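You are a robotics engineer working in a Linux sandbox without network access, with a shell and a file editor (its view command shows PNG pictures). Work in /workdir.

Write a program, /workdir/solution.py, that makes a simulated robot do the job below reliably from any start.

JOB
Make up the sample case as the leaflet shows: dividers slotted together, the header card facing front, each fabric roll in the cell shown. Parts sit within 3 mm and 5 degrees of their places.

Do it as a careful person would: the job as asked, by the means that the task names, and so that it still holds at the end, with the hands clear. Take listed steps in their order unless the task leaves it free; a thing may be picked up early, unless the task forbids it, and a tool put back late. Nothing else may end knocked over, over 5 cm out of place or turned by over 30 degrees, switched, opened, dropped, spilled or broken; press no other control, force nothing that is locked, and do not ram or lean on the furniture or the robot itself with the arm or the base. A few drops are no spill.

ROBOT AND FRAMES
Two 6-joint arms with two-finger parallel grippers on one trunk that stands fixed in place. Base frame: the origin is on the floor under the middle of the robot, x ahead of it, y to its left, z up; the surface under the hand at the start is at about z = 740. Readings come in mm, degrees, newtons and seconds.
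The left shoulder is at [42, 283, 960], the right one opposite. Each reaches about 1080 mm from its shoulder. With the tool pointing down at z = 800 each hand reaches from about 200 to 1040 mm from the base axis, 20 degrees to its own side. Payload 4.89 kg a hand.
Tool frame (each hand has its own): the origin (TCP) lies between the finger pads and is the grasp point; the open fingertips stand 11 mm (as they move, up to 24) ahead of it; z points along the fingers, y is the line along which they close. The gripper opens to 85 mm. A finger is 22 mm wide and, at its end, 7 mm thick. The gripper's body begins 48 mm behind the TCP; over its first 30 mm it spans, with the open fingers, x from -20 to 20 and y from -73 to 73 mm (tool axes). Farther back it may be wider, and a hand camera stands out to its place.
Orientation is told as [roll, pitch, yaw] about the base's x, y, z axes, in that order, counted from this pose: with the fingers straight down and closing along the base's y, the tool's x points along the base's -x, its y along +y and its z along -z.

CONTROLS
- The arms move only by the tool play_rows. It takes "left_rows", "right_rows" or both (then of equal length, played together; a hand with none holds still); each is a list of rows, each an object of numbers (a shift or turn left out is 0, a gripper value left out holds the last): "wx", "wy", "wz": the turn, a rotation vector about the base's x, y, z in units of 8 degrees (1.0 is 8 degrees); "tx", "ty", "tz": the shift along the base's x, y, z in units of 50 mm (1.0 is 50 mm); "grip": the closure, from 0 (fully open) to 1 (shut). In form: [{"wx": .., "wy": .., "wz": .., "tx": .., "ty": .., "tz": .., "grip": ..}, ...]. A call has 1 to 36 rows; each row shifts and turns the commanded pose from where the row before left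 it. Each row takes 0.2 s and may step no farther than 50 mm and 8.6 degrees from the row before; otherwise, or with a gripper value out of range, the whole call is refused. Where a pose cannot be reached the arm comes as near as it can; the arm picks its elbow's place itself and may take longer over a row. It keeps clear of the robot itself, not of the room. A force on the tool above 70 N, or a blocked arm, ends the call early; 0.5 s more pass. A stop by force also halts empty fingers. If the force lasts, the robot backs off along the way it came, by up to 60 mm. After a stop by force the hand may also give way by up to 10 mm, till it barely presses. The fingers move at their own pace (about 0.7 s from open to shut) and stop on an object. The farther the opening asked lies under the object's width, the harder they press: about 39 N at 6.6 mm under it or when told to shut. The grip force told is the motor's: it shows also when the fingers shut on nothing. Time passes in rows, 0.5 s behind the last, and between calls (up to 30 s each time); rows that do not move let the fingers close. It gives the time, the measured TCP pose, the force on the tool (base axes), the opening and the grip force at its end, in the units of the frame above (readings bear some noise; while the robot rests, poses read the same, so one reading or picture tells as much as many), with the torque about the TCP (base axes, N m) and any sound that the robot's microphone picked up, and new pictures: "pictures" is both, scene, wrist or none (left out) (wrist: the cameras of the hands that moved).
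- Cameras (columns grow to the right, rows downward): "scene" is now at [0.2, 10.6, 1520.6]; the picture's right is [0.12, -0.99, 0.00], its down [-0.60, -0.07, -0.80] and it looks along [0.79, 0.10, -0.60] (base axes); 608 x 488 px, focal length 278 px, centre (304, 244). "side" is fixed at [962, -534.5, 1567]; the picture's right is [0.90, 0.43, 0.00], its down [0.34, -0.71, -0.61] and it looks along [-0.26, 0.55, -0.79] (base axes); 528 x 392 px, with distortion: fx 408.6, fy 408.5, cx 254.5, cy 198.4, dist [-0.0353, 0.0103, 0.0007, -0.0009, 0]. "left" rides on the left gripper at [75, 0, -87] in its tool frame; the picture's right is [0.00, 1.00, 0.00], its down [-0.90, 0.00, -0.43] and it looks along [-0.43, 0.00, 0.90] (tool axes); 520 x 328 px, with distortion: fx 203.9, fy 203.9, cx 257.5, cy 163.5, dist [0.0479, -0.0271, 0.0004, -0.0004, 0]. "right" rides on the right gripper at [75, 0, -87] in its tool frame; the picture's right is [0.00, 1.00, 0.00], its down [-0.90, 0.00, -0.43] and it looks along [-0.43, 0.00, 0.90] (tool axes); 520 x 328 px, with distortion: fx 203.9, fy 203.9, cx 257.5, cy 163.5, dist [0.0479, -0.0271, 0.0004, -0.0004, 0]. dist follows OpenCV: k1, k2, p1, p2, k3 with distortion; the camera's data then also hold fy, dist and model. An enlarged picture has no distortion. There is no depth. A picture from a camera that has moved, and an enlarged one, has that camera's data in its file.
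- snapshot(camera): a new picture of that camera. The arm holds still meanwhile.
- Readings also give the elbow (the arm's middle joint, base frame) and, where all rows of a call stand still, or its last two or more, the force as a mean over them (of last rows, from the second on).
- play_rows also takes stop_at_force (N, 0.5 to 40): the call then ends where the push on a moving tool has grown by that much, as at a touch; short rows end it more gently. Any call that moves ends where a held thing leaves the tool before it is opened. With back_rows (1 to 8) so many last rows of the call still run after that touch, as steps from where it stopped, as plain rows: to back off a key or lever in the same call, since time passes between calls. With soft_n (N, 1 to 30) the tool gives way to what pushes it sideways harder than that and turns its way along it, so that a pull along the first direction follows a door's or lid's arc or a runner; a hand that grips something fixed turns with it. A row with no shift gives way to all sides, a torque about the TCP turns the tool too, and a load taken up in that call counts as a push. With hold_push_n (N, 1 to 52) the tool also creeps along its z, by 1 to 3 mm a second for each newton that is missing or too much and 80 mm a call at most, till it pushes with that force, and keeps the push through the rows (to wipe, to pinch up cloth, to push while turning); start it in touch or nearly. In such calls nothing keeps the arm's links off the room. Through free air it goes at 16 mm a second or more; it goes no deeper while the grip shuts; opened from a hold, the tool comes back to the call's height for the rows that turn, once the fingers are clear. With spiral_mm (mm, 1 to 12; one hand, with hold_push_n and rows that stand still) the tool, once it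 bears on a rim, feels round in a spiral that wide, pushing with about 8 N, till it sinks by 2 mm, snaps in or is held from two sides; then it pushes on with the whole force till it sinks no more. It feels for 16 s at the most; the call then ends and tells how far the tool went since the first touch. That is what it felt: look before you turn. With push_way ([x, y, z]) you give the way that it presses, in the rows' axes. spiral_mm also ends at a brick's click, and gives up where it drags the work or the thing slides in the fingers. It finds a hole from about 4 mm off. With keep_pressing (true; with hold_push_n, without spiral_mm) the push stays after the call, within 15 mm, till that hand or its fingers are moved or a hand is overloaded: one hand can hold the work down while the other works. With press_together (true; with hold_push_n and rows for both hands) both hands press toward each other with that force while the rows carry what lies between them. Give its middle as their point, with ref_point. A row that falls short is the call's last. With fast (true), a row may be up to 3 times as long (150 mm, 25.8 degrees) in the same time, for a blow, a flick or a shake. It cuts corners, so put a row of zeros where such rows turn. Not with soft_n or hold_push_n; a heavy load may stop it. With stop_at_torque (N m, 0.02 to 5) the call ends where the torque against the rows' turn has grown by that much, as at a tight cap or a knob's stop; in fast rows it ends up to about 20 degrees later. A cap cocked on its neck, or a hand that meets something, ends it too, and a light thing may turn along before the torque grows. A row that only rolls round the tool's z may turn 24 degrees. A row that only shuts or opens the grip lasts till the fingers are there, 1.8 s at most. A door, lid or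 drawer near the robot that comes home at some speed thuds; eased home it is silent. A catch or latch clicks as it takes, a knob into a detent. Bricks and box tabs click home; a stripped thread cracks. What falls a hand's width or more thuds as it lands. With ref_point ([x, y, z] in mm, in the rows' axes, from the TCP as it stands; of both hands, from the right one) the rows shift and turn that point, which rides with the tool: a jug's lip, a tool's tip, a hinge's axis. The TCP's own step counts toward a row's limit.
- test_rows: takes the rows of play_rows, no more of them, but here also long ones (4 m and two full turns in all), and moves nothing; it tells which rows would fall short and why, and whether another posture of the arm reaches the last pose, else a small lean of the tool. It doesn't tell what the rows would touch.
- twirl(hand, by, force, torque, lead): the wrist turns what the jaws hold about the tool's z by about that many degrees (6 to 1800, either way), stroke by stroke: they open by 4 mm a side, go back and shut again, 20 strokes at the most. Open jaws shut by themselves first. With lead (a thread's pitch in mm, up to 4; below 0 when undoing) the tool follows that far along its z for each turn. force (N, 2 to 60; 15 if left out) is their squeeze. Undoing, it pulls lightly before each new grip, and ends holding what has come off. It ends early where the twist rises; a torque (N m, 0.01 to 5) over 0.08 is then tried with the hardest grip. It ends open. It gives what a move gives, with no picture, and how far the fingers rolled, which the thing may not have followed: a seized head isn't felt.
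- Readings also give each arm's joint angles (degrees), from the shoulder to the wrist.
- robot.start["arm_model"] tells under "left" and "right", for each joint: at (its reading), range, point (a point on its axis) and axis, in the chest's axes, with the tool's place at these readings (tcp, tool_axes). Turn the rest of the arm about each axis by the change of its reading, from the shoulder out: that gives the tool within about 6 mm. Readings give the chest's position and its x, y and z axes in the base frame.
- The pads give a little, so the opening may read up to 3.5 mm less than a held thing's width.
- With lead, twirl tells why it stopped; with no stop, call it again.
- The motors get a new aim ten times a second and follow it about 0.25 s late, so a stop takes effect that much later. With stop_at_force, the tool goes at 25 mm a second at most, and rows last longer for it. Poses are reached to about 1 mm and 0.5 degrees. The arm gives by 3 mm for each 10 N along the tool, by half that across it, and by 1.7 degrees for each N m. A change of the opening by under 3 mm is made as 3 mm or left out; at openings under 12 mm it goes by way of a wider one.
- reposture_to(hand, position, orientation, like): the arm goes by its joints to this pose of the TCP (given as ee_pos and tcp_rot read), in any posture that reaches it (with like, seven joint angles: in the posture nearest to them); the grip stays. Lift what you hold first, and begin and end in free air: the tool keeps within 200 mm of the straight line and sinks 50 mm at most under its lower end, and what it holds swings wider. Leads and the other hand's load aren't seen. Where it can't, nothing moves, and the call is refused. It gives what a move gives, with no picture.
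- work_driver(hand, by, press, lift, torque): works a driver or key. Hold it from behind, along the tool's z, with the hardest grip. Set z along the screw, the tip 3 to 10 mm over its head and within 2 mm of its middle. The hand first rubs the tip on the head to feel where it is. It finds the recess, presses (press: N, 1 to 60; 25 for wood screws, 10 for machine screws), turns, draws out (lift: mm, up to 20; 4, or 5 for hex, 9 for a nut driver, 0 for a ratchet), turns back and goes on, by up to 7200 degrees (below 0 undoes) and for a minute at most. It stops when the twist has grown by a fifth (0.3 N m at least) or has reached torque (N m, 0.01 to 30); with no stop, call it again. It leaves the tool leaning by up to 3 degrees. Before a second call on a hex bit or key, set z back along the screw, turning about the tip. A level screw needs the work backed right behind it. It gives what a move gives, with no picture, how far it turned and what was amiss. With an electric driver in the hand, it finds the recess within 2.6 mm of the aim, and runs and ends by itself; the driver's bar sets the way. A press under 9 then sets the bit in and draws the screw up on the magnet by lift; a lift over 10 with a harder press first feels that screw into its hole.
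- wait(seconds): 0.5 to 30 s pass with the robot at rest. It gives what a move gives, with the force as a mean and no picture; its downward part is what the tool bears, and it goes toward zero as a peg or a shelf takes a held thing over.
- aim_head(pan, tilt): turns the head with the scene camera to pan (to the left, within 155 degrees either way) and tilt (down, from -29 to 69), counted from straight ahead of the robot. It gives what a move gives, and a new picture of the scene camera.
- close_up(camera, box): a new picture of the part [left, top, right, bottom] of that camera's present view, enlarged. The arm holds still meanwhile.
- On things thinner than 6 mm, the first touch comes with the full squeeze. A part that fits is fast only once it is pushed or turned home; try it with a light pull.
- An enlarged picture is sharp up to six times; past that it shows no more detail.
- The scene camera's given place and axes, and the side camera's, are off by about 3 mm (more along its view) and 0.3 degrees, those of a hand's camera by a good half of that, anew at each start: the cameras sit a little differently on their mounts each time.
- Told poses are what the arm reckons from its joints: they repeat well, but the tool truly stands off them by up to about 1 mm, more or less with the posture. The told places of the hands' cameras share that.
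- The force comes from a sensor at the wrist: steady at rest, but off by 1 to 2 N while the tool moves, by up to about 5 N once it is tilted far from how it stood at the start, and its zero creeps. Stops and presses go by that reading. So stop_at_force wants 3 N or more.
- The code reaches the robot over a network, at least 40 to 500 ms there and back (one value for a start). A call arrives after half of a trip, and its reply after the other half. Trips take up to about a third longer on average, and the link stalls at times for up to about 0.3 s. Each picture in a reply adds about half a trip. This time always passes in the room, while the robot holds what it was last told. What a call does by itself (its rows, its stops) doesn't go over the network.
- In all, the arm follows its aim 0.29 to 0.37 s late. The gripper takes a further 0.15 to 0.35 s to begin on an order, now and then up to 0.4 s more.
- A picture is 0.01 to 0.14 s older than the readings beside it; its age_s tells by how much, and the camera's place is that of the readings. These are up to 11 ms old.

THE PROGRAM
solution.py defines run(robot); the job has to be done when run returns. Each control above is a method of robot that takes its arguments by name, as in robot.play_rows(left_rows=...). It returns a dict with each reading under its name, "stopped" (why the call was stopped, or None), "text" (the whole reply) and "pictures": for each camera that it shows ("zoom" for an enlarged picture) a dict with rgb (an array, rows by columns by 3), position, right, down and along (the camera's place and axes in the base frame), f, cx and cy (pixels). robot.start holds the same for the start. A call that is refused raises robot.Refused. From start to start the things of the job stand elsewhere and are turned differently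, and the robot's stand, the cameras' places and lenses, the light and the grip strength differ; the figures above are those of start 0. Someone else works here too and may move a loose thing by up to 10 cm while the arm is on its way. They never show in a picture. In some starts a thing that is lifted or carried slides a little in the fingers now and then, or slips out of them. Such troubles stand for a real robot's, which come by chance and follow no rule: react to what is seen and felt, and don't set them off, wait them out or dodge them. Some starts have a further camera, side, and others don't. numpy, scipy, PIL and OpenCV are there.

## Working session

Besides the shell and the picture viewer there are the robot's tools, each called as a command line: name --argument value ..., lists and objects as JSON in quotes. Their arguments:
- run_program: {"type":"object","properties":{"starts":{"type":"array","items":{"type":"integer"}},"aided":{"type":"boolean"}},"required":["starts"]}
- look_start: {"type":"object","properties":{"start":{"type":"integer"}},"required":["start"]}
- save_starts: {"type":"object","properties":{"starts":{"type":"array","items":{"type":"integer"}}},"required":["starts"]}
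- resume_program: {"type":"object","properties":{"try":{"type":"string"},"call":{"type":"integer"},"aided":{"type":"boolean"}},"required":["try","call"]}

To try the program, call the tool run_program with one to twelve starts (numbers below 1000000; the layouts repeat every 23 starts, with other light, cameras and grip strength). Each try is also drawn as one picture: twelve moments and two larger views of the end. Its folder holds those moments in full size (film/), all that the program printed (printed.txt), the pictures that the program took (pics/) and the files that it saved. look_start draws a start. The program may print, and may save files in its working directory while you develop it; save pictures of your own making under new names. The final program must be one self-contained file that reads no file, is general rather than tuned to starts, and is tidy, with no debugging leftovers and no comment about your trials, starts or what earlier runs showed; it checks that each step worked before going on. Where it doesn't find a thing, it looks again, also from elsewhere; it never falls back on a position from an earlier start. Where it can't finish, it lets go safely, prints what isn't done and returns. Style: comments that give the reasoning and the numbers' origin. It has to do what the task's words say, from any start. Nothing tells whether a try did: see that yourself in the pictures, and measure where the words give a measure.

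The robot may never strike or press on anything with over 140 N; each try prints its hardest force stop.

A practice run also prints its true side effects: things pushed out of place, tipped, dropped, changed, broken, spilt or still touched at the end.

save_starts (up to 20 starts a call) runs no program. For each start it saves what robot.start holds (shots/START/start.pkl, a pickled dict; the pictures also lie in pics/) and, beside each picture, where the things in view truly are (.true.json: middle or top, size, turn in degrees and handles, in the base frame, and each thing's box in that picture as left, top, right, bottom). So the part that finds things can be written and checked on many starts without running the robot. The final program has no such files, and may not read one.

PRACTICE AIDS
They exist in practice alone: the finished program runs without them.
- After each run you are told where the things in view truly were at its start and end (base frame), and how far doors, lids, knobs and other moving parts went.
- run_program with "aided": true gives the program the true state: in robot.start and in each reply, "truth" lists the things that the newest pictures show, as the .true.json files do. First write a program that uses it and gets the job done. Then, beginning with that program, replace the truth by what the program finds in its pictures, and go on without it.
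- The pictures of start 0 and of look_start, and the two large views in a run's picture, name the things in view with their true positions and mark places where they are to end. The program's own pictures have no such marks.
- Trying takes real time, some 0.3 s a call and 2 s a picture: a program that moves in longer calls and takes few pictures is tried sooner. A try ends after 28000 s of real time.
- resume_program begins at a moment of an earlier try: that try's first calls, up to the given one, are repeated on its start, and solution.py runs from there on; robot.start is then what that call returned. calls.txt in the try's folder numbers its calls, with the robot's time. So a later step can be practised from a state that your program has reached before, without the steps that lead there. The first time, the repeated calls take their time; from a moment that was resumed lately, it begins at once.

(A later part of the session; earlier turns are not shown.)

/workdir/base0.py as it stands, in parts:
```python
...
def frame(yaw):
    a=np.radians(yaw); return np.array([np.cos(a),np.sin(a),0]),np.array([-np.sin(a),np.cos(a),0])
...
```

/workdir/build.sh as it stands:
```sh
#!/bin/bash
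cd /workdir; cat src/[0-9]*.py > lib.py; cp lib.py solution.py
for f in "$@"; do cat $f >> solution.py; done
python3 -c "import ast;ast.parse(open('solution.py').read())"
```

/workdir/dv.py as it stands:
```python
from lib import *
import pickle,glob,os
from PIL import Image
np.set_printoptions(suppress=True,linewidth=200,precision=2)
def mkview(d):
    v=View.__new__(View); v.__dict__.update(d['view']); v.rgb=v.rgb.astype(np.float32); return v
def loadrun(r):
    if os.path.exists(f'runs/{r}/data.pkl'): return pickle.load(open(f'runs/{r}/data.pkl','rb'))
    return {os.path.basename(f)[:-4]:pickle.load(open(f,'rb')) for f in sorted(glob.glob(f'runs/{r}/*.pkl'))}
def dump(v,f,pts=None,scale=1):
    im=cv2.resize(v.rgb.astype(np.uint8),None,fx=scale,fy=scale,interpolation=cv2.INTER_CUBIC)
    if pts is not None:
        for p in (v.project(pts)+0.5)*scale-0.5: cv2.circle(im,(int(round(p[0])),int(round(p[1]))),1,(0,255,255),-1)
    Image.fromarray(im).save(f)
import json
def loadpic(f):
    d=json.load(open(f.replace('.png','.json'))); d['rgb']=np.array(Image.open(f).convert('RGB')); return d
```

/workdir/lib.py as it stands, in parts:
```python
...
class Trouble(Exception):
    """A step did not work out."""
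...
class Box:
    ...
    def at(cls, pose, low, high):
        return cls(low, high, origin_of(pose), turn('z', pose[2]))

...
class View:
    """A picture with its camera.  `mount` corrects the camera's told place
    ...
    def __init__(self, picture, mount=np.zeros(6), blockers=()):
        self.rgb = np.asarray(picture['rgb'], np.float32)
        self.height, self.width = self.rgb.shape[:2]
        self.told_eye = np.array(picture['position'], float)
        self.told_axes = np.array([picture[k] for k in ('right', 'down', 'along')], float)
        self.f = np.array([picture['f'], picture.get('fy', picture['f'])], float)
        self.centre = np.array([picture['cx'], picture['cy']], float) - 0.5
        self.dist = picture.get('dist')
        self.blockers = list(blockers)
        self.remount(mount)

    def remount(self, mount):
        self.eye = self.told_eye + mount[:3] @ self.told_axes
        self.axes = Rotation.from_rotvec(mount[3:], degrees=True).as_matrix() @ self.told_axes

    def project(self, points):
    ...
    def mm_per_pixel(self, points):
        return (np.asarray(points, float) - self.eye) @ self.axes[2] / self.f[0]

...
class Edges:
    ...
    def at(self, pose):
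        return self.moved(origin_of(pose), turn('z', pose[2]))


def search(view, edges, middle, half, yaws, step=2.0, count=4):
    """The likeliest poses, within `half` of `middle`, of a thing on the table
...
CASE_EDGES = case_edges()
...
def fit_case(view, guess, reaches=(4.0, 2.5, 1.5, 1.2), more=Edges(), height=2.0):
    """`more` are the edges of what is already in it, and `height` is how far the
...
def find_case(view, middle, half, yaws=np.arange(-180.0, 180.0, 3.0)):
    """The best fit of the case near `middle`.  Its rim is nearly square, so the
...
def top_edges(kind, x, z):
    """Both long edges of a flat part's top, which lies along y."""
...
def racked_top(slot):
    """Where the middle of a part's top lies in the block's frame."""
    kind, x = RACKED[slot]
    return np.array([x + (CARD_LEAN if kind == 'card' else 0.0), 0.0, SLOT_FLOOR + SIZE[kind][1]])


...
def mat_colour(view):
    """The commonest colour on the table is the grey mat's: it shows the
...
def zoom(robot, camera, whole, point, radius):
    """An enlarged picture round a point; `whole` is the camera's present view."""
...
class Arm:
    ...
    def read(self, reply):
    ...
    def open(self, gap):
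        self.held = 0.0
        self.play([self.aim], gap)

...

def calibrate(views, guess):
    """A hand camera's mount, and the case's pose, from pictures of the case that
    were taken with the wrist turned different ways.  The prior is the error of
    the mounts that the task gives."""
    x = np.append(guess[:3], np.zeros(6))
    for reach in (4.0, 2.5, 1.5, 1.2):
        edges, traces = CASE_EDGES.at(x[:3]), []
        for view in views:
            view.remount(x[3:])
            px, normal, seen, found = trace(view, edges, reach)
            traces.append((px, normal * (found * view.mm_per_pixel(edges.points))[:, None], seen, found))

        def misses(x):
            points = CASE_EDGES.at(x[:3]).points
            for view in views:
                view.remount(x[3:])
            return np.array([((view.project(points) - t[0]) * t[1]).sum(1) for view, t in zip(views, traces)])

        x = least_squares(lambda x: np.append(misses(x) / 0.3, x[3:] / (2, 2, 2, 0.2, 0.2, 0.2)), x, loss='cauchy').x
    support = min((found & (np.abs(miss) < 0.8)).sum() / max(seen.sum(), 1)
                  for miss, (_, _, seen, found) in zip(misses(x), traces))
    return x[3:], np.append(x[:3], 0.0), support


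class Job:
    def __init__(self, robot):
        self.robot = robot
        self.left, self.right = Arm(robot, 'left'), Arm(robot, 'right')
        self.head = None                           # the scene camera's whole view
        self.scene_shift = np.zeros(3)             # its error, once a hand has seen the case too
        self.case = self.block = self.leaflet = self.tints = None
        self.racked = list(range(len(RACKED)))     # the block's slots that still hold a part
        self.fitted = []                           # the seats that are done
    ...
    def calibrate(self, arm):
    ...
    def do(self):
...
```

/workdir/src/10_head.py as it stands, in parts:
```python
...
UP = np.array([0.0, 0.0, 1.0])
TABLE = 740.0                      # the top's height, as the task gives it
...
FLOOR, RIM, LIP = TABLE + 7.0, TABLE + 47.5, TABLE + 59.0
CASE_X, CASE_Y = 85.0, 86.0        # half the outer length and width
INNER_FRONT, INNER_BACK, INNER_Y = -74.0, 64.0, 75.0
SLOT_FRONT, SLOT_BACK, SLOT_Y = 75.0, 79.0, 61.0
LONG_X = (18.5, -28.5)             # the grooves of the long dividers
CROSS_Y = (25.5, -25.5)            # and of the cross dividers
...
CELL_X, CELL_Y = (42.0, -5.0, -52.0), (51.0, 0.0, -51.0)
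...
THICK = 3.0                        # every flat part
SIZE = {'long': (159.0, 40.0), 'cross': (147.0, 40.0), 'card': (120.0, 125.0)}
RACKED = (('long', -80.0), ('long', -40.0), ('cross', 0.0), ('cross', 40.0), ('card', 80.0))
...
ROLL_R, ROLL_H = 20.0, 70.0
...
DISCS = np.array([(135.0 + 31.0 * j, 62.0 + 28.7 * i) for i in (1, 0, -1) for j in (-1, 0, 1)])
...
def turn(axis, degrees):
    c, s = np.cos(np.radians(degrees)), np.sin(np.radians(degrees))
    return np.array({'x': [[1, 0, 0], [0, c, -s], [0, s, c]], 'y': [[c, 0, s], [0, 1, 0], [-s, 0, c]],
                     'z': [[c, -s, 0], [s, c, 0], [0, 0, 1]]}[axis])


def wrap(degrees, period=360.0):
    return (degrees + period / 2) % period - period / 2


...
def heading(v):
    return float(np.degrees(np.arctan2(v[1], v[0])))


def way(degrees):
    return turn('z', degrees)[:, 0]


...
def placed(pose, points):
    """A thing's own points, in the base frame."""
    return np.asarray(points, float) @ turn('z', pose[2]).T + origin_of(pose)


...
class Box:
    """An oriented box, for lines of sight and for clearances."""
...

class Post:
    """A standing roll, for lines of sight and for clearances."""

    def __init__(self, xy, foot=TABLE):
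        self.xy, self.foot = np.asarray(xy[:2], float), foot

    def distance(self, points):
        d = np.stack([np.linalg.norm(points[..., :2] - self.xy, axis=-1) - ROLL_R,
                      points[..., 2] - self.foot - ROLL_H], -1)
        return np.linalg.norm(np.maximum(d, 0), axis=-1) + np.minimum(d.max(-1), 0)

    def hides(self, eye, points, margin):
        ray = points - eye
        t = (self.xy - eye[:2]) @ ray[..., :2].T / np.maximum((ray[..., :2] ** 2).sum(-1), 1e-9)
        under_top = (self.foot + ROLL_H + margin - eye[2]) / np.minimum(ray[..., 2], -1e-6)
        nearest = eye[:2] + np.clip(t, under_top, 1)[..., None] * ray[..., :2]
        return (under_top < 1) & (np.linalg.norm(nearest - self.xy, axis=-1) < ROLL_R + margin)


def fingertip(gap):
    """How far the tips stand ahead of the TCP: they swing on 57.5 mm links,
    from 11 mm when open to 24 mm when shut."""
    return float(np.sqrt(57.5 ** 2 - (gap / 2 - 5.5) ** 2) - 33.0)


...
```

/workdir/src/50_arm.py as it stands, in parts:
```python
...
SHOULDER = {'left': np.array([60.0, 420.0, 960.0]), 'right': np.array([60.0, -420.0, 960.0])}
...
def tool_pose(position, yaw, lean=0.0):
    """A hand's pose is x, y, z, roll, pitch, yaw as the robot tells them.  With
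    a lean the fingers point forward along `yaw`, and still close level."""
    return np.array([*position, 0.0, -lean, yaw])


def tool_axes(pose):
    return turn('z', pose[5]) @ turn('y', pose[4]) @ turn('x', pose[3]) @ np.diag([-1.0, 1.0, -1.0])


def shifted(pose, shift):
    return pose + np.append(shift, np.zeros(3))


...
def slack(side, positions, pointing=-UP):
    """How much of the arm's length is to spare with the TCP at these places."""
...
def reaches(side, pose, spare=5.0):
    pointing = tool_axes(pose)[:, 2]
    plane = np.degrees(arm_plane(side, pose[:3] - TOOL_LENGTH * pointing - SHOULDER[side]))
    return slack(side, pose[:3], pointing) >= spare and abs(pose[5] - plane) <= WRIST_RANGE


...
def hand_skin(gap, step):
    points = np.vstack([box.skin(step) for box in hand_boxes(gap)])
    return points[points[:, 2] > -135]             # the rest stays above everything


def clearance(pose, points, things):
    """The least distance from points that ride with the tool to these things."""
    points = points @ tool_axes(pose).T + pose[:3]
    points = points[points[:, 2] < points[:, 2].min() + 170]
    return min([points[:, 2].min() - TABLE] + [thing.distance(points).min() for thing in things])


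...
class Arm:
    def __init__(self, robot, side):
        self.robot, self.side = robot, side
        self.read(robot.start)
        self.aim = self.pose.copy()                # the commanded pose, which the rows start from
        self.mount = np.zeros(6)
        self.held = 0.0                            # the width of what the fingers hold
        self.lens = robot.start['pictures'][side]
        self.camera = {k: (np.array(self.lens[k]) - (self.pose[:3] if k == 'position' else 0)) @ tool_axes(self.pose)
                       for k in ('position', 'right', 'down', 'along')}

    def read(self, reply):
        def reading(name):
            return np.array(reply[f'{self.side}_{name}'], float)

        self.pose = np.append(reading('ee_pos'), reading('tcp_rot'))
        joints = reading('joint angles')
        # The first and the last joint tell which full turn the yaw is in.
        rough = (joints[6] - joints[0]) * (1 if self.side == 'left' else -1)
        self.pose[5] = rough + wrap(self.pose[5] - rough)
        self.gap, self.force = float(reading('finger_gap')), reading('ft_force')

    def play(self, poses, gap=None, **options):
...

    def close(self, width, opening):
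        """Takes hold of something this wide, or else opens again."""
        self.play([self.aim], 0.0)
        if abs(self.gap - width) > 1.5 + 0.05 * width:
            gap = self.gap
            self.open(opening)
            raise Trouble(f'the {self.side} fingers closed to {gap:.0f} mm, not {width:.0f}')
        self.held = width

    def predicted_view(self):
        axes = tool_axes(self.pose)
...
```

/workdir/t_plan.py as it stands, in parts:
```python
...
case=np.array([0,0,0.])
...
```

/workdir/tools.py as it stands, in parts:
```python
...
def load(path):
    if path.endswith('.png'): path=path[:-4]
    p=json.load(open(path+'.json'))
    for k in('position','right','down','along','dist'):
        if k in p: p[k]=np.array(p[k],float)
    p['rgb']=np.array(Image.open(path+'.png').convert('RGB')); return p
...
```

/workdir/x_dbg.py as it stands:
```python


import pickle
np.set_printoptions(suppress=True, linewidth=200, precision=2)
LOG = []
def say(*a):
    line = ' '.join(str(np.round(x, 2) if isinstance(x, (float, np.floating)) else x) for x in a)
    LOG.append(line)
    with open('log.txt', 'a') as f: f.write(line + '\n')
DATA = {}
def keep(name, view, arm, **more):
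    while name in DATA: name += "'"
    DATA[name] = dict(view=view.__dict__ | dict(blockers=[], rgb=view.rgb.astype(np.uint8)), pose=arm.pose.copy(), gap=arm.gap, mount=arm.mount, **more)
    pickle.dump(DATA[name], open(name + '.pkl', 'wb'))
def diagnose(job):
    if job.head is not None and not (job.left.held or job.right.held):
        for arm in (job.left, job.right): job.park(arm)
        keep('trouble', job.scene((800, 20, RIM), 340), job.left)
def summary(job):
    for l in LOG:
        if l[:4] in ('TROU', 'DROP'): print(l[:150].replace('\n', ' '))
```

```bash
cd /workdir
python3 - <<'E'
p='src/70_job.py'; s=open(p).read()
a=s.index("def calibrate(views, guess):"); b=s.index("class Job:")
s=s[:a]+'''def calibrate(views, fits):
    """A hand camera's mount, and the case's pose, from fits of the case in pictures
    that were taken with the wrist turned different ways.  The priors are the errors
    that the task gives for the mount and for each pose of the arm."""
    def misses(x):
        found = [x[3:9] / (2, 2, 2, 0.2, 0.2, 0.2), x[9:] / 0.4]
        for view, fit, shift in zip(views, fits, x[9:].reshape(-1, 3)):
            view.remount(x[3:9])
            points = CASE_EDGES.at(x[:3]).points + shift
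            off = ((view.project(points) - fit.pixels) * fit.normals).sum(1) * view.mm_per_pixel(points)
            found.append(off[fit.good])
        return np.concatenate(found)

    x = least_squares(misses, np.append(fits[0].value[:3], np.zeros(6 + 3 * len(views)))).x
    say('shifts', x[9:])
    if min(fit.support for fit in fits) < 0.6 or np.abs(x[9:]).max() > 1.5:
        raise Trouble('the case moved while it was looked at')
    return x[3:9], np.append(x[:3], 0.0)


'''+s[b:]
open(p,'w').write(s)
E
./build.sh x_dbg.py; cat > t_cal.py <<'E'
from dv import *
import lib; lib.say=print
import re
for r in sorted(glob.glob('runs/011*')):
    log=open(r+'/log.txt').read()
    m=re.search(r'mount left \[(.*?)\] \[(.*?)\]',log); case=np.array(m.group(2).split(),float)
    fs=sorted(glob.glob(r+'/pics/*zoom.png'))
    ps=[json.load(open(f.replace('.png','.json'))) for f in fs]
    k=[i for i in range(len(fs)-3) if all(abs(ps[j]['position'][2]-1026)<6 for j in range(i,i+4)) and all(abs(np.dot(ps[j]['right'],ps[j+1]['right']))<0.1 for j in range(i,i+3))][0]
    views=[View(loadpic(f)) for f in fs[k:k+4]]
    c0=find_case(views[0],case,24,case[2]+np.arange(-10,11,2.)).value
    fits=[fit_case(v,c0,(8,5,3,2,1.2)) for v in views]
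    print(r,[round(f.support,2) for f in fits]); print(*calibrate(views,fits))
E
python3 t_cal.py
```

```text
runs/011_start52 [np.float64(0.99), np.float64(0.98), np.float64(0.99), np.float64(0.99)]
shifts [-0.09 -0.03 -0.24  0.01  0.11  0.23  0.05 -0.06  0.19  0.03 -0.02 -0.22]
[ 1.    0.16 -0.81 -0.11 -0.03 -0.  ] [744.81 -57.66  26.     0.  ]
runs/011_start53 [np.float64(1.0), np.float64(1.0), np.float64(0.99), np.float64(1.0)]
shifts [-0.06 -0.17 -0.17 -0.01  0.25  0.05  0.11 -0.15  0.12 -0.04  0.07 -0.01]
[-1.27  0.17 -0.31 -0.02 -0.11 -0.07] [829.24 -20.78   6.14   0.  ]
runs/011_start54 [np.float64(1.0), np.float64(1.0), np.float64(0.99), np.float64(1.0)]
shifts [-0.06 -0.12 -0.2  -0.06  0.07 -0.16  0.03  0.    0.25  0.1   0.04  0.06]
[ 1.46 -0.47 -1.55  0.07  0.01  0.03] [809.79 -50.06   4.07   0.  ]
runs/011_start55 [np.float64(1.0), np.float64(1.0), np.float64(1.0), np.float64(1.0)]
shifts [-0.01  0.01 -0.29  0.02  0.01 -0.05 -0.03 -0.03  0.23  0.02  0.    0.16]
[ 0.88  0.26  1.39  0.04 -0.06 -0.01] [824.07  -8.48   3.95   0.  ]
runs/011_start56 [np.float64(1.0), np.float64(0.99), np.float64(1.0), np.float64(1.0)]
shifts [ 0.01 -0.03 -0.01 -0.15  0.03 -0.24  0.12  0.04 -0.02  0.01 -0.04  0.22]
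[ 2.09  0.45 -1.37  0.12 -0.09 -0.01] [820.76  20.    -0.78   0.  ]
runs/011_start57 [np.float64(0.99), np.float64(1.0), np.float64(1.0), np.float64(1.0)]
shifts [-0.05  0.09  0.17  0.01  0.05  0.11  0.12  0.01 -0.23 -0.09 -0.15 -0.15]
[-0.3   1.65 -2.03  0.07 -0.08 -0.04] [767.58  19.09  -7.25   0.  ]
runs/011_start58 [np.float64(1.0), np.float64(0.99), np.float64(1.0), np.float64(1.0)]
shifts [ 0.08  0.12 -0.05  0.11 -0.13 -0.26 -0.07 -0.04  0.02 -0.11  0.05  0.1 ]
[-1.45  0.79 -4.61  0.07  0.04 -0.  ] [761.66   2.33  -3.31   0.  ]
runs/011_start59 [np.float64(1.0), np.float64(1.0), np.float64(0.99), np.float64(1.0)]
shifts [-0.03  0.08  0.    0.09  0.01 -0.15  0.01 -0.06 -0.02 -0.06 -0.03  0.13]
[ 0.01  0.36 -0.96  0.18 -0.06 -0.03] [822.03  11.61   5.77   0.  ]
runs/011_start60 [np.float64(0.99), np.float64(0.99), np.float64(1.0), np.float64(1.0)]
shifts [ 0.01 -0.02  0.05 -0.07 -0.03 -0.18  0.01  0.08 -0.13  0.06 -0.03  0.22]
[ 0.68  0.75 -0.6   0.09  0.04  0.03] [848.07  54.87   5.4    0.  ]
runs/011_start61 [np.float64(1.0), np.float64(0.99), np.float64(1.0), np.float64(0.99)]
shifts [-0.11  0.11 -0.05 -0.04  0.1   0.    0.24 -0.    0.19 -0.1  -0.21 -0.15]
[ 1.58 -0.11 -0.35  0.1  -0.08 -0.01] [795.55 112.36  -1.48   0.  ]
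```

```bash
cd /workdir && cp -r src src_v1 && python3 - <<'E'
# --- head: a roll with any axis
p='src/10_head.py'; s=open(p).read()
a=s.index("class Post:"); b=s.index("def fingertip")
s=s[:a]+'''class Roll:
    """A fabric roll, for lines of sight and for clearances."""

    def __init__(self, middle, axis=UP):
        self.middle, self.axis = np.asarray(middle, float), axis
        self.top = self.middle + ROLL_H / 2 * axis

    @classmethod
    def standing(cls, xy, foot=TABLE):
        return cls((xy[0], xy[1], foot + ROLL_H / 2))

    def split(self, vectors):
        along = vectors @ self.axis
        return along, vectors - np.multiply.outer(along, self.axis)

    def distance(self, points):
        along, across = self.split(points - self.middle)
        d = np.stack([np.linalg.norm(across, axis=-1) - ROLL_R, np.abs(along) - ROLL_H / 2], -1)
        return np.linalg.norm(np.maximum(d, 0), axis=-1) + np.minimum(d.max(-1), 0)

    def hides(self, eye, points, margin):
        (start, start_across), (ray, ray_across) = self.split(eye - self.middle), self.split(points - eye)
        a, b = (-ROLL_H / 2 - margin - start) / (ray + 1e-9), (ROLL_H / 2 + margin - start) / (ray + 1e-9)
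        enter, leave = np.maximum(np.minimum(a, b), 0), np.minimum(np.maximum(a, b), 1)
        t = np.clip(-ray_across @ start_across / ((ray_across ** 2).sum(-1) + 1e-9), enter, leave)
        return (enter < leave) & (np.linalg.norm(start_across + t[..., None] * ray_across, axis=-1) < ROLL_R + margin)

    def skin(self, step):
        across = np.linalg.svd(self.axis[None])[2][1:]
        angles = np.arange(0.0, 2 * np.pi, step / ROLL_R)
        ring = ROLL_R * np.column_stack([np.cos(angles), np.sin(angles)]) @ across
        heights = np.linspace(-ROLL_H / 2, ROLL_H / 2, int(ROLL_H / step) + 2)
        return (self.middle + ring + heights[:, None, None] * self.axis).reshape(-1, 3)


'''+s[b:]
open(p,'w').write(s)

# --- arm: load, torque
p='src/50_arm.py'; s=open(p).read()
s=s.replace('''        self.held = 0.0                            # the width of what the fingers hold
''','''        self.calibrated = False
        self.held = 0.0                            # the width of what the fingers hold
        self.load = np.zeros((0, 3))               # and its outline, in the tool's frame
''')
s=s.replace('''        self.gap, self.force = float(reading('finger_gap')), reading('ft_force')
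''','''        self.gap, self.force, self.torque = float(reading('finger_gap')), reading('ft_force'), reading('wrist_torque')
''')
s=s.replace('''                self.held = 0.0
                say('DROP', self.side, self.pose, reply['text'][:900])
''','''                self.held = 0.0
                say('DROP', self.side, self.pose, 'from', self.taken, reply['t'] - self.taken_at, reply['stopped'], reply.get('sound'))
''')
s=s.replace('''        self.pose = np.append(reading('ee_pos'), reading('tcp_rot'))
''','''        self.t = reply['t']
        self.pose = np.append(reading('ee_pos'), reading('tcp_rot'))
''')
s=s.replace('''    def close(self, width, opening):
        """Takes hold of something this wide, or else opens again."""''','''    def close(self, thing, width, opening):
        """Takes hold of a thing this wide, or else opens again."""''')
s=s.replace('''        self.held = width

''','''        self.held, self.load = width, (thing.skin(10.0) - self.pose[:3]) @ tool_axes(self.pose)
        self.taken, self.taken_at = self.pose[:3], self.t

''')
s=s.replace('''        self.lens = robot.start['pictures'][side]
''','''        self.lens = robot.start['pictures'][side]
        self.mat = mat_colour(View(self.lens))
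''')
open(p,'w').write(s)
E
cat > src/60_plan.py <<'E'


# ---------------------------------------------------------------- planning

# Where the flat parts go in the case: kind, x, y, and the hand's yaw against the
# case's.  The hand's camera then looks along the part, from the right or the front.
SEATS = (('long', LONG_X[0], 0.0, 90.0), ('long', LONG_X[1], 0.0, 90.0),
         ('card', (SLOT_FRONT + SLOT_BACK) / 2, 0.0, 90.0),
         ('cross', CELL_X[1], CROSS_Y[0], 0.0), ('cross', CELL_X[1], CROSS_Y[1], 0.0))
# The slot that each is taken from.  The card leaves the block before the cross
# dividers, as it stands where the gripper has to be for them.
TAKEN_FROM = (0, 1, 4, 3, 2)
PART_DEPTH = 16.0                  # of the fingertips under a flat part's top
CARD_TILT = -25.0                  # a lean toward the left shoulder adds 50 mm of reach

# The cells, numbered like DISCS, are filled away from the card and from the left.
# A hand that leans in from the front right then has no roll under it.
CELLS = np.array([(x, y, 0.0) for x in CELL_X for y in CELL_Y])
FILL_ORDER = (0, 1, 3, 2, 4, 6, 5, 7, 8)
ROLL_DEPTH = 15.0                  # of the fingertips under a roll's top
LEANS = (28.0, 34.0, 14.0, 0.0)    # more would bring the camera down onto other rolls
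PICK_GAP, RELEASE_GAP = 52.0, 46.0
# There is room for the fingers in the corners of a cell.
CELL_YAWS = (40.0, 45.0, 50.0, -40.0, -45.0, -50.0, 135.0, -135.0)

# The middles of the front and side walls, and the hand's yaw to pinch each.
WALLS = ((-79.5, 0.0, 90.0), (CELL_X[1], 80.5, 0.0), (CELL_X[1], -80.5, 0.0))
WALL_GAP = 30.0


def tip_pose(tip, yaw, lean, gap):
    """The hand's pose that has the fingertips at `tip`."""
    pose = tool_pose(tip, yaw, lean)
    return shifted(pose, -fingertip(gap) * tool_axes(pose)[:, 2])


def part_grip(kind, top, yaw):
    """The hand's pose on a flat part whose top's middle is `top`."""
    return tip_pose(top - PART_DEPTH * UP, yaw, CARD_TILT if kind == 'card' else 0.0, THICK)


def seat_edges(seat):
    """The edges of a flat part's top when it is in place, in the case's frame."""
    kind, x, y, yaw = seat
    return top_edges(kind, 0.0, FLOOR + SIZE[kind][1]).at((x, y, yaw - 90))


def seat_box(case, seat):
    kind, x, y, yaw = seat
    length, height = SIZE[kind]
    return Box((-length / 2, -THICK / 2, FLOOR), (length / 2, THICK / 2, FLOOR + height),
               placed(case, (x, y, 0.0)), turn('z', case[2] + yaw))


def roll_grip(top, yaw, lean):
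    """The hand's pose on a standing roll whose top's middle is `top`."""
    return tip_pose(top - ROLL_DEPTH * UP - 1.5 * way(yaw), yaw, lean, 2 * ROLL_R)


def roomiest(side, poses, gap, things, enough=8.0):
    """Of these poses, the one in reach with most room round the hand on its way
    down, and that room.  The first with `enough` room will do."""
    best = (-99.0, None)
    for pose in poses:
        if reaches(side, shifted(pose, 40 * UP), 4.0):
            near = [thing for thing in things if thing.distance(pose[:3]) < 190]
            room = min(clearance(shifted(pose, up * UP), hand_skin(gap, 4.0), near) for up in (0, 40))
            if room > best[0] + 0.5:
                best = (room, pose)
            if room >= enough:
                break
    return best


def free_grips(side, top, lean):
    """Grips on a standing roll from all sides, those from the shoulder's side first."""
    outward = heading(top - SHOULDER[side])
    return [roll_grip(top, outward + 10.0 * k, lean) for k in sorted(range(-12, 13), key=abs)]


def block_pull(block, slots):
    """How far the block has to come along its own x to bring these parts in reach."""
    for pull in np.arange(0.0, 250.0, 5.0):
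        if all(reaches('left', part_grip(RACKED[slot][0], placed(block, racked_top(slot) + (-pull, 0.0, 35.0)),
                                         block[2] + 90), 8.0) for slot in slots):
            return pull
    raise Trouble('the block is out of reach')


def case_slack(xy, yaw):
    """The least slack of either arm in the work on a case that stands so: it is
    least above the parts and the cells at the back."""
    poses = [('left', part_grip(kind, np.array([x, y, LIP + SIZE[kind][1] + 10]), turned))
             for kind, x, y, turned in SEATS]
    poses += [('right', roll_grip(cell + (FLOOR + 2 * ROLL_H + 10) * UP, 40.0, LEANS[0])) for cell in CELLS[:3]]
    ground = np.concatenate([xy, 0 * xy[..., :1]], -1)
    return np.min([slack(side, ground + placed((0, 0, yaw), pose[:3]), turn('z', yaw) @ tool_axes(pose)[:, 2])
                   for side, pose in poses], 0)


def rectangle_distance(points, low, high):
    middle, half = (np.array(high) + low) / 2, (np.array(high) - low) / 2
    d = np.abs(points - middle) - half
    return np.hypot(*np.maximum(d, 0).T).T + np.minimum(d.max(-1), 0)


def outline(pose, low, high):
    """Points, 12 mm apart, along the sides of a rectangle in a thing's plan."""
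    corners = np.array([low, (low[0], high[1]), high, (high[0], low[1]), low], float)
    sides = [np.linspace(a, b, int(np.linalg.norm(b - a) / 12) + 1, endpoint=False)
             for a, b in zip(corners, corners[1:])]
    return np.vstack(sides) @ turn('z', pose[2])[:2, :2].T + pose[:2]


def wall_grip(case, wall, lean):
    return tip_pose(placed(case, (*wall[:2], RIM - PART_DEPTH)), case[2] + wall[2], lean, CASE_Y - INNER_Y)


def drag_room(xy, yaw, marks, wall=(0.0, 0.0)):
    """How far each of `marks` (points in the plan) is from a case at xy and yaw,
    or from the finger that stands outside this wall of it."""
    local = (marks - xy[..., None, :]) @ turn('z', yaw)[:2, :2]
    return np.minimum(rectangle_distance(local, (-CASE_X, -CASE_Y), (CASE_X, CASE_Y)),
                      np.linalg.norm(local - 1.2 * np.array(wall[:2]), axis=-1) - 12)


def case_routes(case, fixed, rolls, edge, side, lean):
    """Ways for an arm to drag the case to where it faces the robot within both arms'
    reach, the cheapest first, each as (wall, poses of the case).  It has to keep off
    the points `fixed` and behind the table's front edge; rolls are only costly
    to run into, as they can be set aside.  The search runs over a lattice of
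    poses, 8 mm by 8 mm by 6 degrees (which moves a wall's middle by 8 mm too),
    and a step costs more the closer it comes to something."""
    ticks, never = 8.0 * np.arange(-25, 26), 1e6
    xy = np.stack(np.meshgrid(case[0] + ticks, case[1] + ticks, indexing='ij'), -1)
    span = 36 if abs(wrap(case[2])) > 45 else 10
    yaws = wrap(case[2]) + 6.0 * np.arange(-span, span + 1)
    start, routes = (span, 25, 25), []
    askew = np.abs(wrap(yaws) - 5)[:, None, None]
    ready = np.array([case_slack(xy, yaw) >= 12 for yaw in yaws]) & (askew <= 25)
    inside = np.array([xy[..., 0] - np.abs(way(yaw)[:2]) @ (CASE_X, CASE_Y) - edge + 10 for yaw in yaws])
    lengths = np.linalg.norm(np.indices((3, 3, 3)) - 1, axis=0)
    for wall in WALLS:
        grips = [wall_grip((0.0, 0.0, yaw), wall, lean) for yaw in yaws]
        spare = np.array([slack(side, np.dstack([xy, 0 * xy[..., 0]]) + grip[:3], tool_axes(grip)[:, 2])
                          for grip in grips])
        if spare[start] < 8:
            continue
        free = np.minimum(inside, [drag_room(xy, yaw, fixed, wall).min(-1) for yaw in yaws])
        room = np.minimum(free, [drag_room(xy, yaw, rolls, wall).min(-1, initial=99) - ROLL_R for yaw in yaws])
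        toll = np.where((free >= min(free[start], 6)) & (spare >= 3), (np.clip(22 - room, 0, 22) / 6) ** 2, never)
        cost, before = np.full(toll.shape, never), None
        cost[start] = 0.0
        while before is None or (cost < before - 0.01).any():
            before = cost
            cost = np.minimum(cost, ndimage.grey_erosion(cost, structure=-lengths, mode='nearest') + toll)
        # Of the goals, those are better that stand square and have room all round.
        total = np.where(ready & (free > 10), cost + 0.3 * np.clip(35 - room, 0, 35) + 0.1 * askew, never)
        for goal in np.argwhere((total == ndimage.minimum_filter(total, 5)) & (total < never)):
            cells = [goal]
            while cost[tuple(cells[-1])] > 0:
                around = np.clip(cells[-1] + np.argwhere(lengths > 0) - 1, 0, np.array(cost.shape) - 1)
                around = around[cost[tuple(around.T)] < cost[tuple(cells[-1])]]
                cells.append(around[np.argmin(cost[tuple(around.T)] + np.linalg.norm(around - cells[-1], axis=1))])
            routes.append((total[tuple(goal)], wall, np.array([(*xy[i, j], yaws[k]) for k, i, j in cells[::-1]])))
    return [route[1:] for route in sorted(routes, key=lambda route: route[0])]
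E
cat t_plan.py
```

```text
from lib import *
import json,time,pickle,sys
np.set_printoptions(suppress=True,linewidth=200,precision=1)
case=np.array([0,0,0.])
if 'cells' in sys.argv:
  case=np.array([760,0,0.])
  for lean in LEANS:
    things=case_boxes(case)+[seat_box(case,s) for s in SEATS]
    for c in FILL_ORDER:
        top=placed(case,CELLS[c]+(FLOOR+ROLL_H)*UP)
        print(lean,c,[round(min(clearance(shifted(roll_grip(top,y,lean),u*UP),hand_skin(RELEASE_GAP,3.0),things) for u in(0,20,40)),1) for y in range(-10,91,10)])
        things.append(Post(top,FLOOR))
  sys.exit()
for s in range(23):
    t=json.load(open(f'shots/{s}/pics/000_scene.true.json'))['things']
    c=[x for x in t if x['name']=='sample case'][0]; case=np.array(c['centre'][:2]+[wrap(c['yaw']+90)])
    c=[x for x in t if x['name']=='header card'][0]; y=wrap(c['yaw']+90); block=np.append(np.array(c['centre'][:2])-77*way(y)[:2],y)
    rolls=np.array([x['centre'][:2] for x in t if x['name']=='fabric roll'])
    pull=block_pull(block)
    edge=case[0]-275 if s not in (6,22) else 622
    fixed=np.vstack([outline(block,(-100-pull,-80),(100,80)),outline((case[0]+150,case[1],0),(0,-210),(1,210))])
    t0=time.time(); R=case_routes(case,fixed,rolls,edge); t0=time.time()-t0
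    if not R: print(s,'NO ROUTE',case,pull); continue
    wall,path=R[0]; g=path[-1]
    room=min(drag_room(p[:2],p[2],fixed,wall).min() for p in path); r2=min(drag_room(p[:2],p[2],rolls,wall).min()-20 for p in path)
    things=case_boxes(g)+[seat_box(g,x) for x in SEATS]
    t1=time.time(); out=[]
    for i,r in enumerate(rolls):
        top=np.append(r,810.)
        rm,p=best_roll_grip(top,pick_yaws(top),LEANS,PICK_GAP,things+[Post(q) for j,q in enumerate(rolls) if j!=i])
        if rm<7 or p[4]!=-28: out.append((r.astype(int).tolist(),float(round(rm,1)),None if p is None else (round(p[5]-heading(top-SHOULDER['right'])),float(-p[4]))))
    print(s,case,'ok' if case_is_workable(case) else '','pull',pull,'->',g,'wall',wall[:2],len(path),len(R),'room %.0f %.0f'%(room,r2),'%.1fs %.1fs'%(t0,time.time()-t1),out)
```

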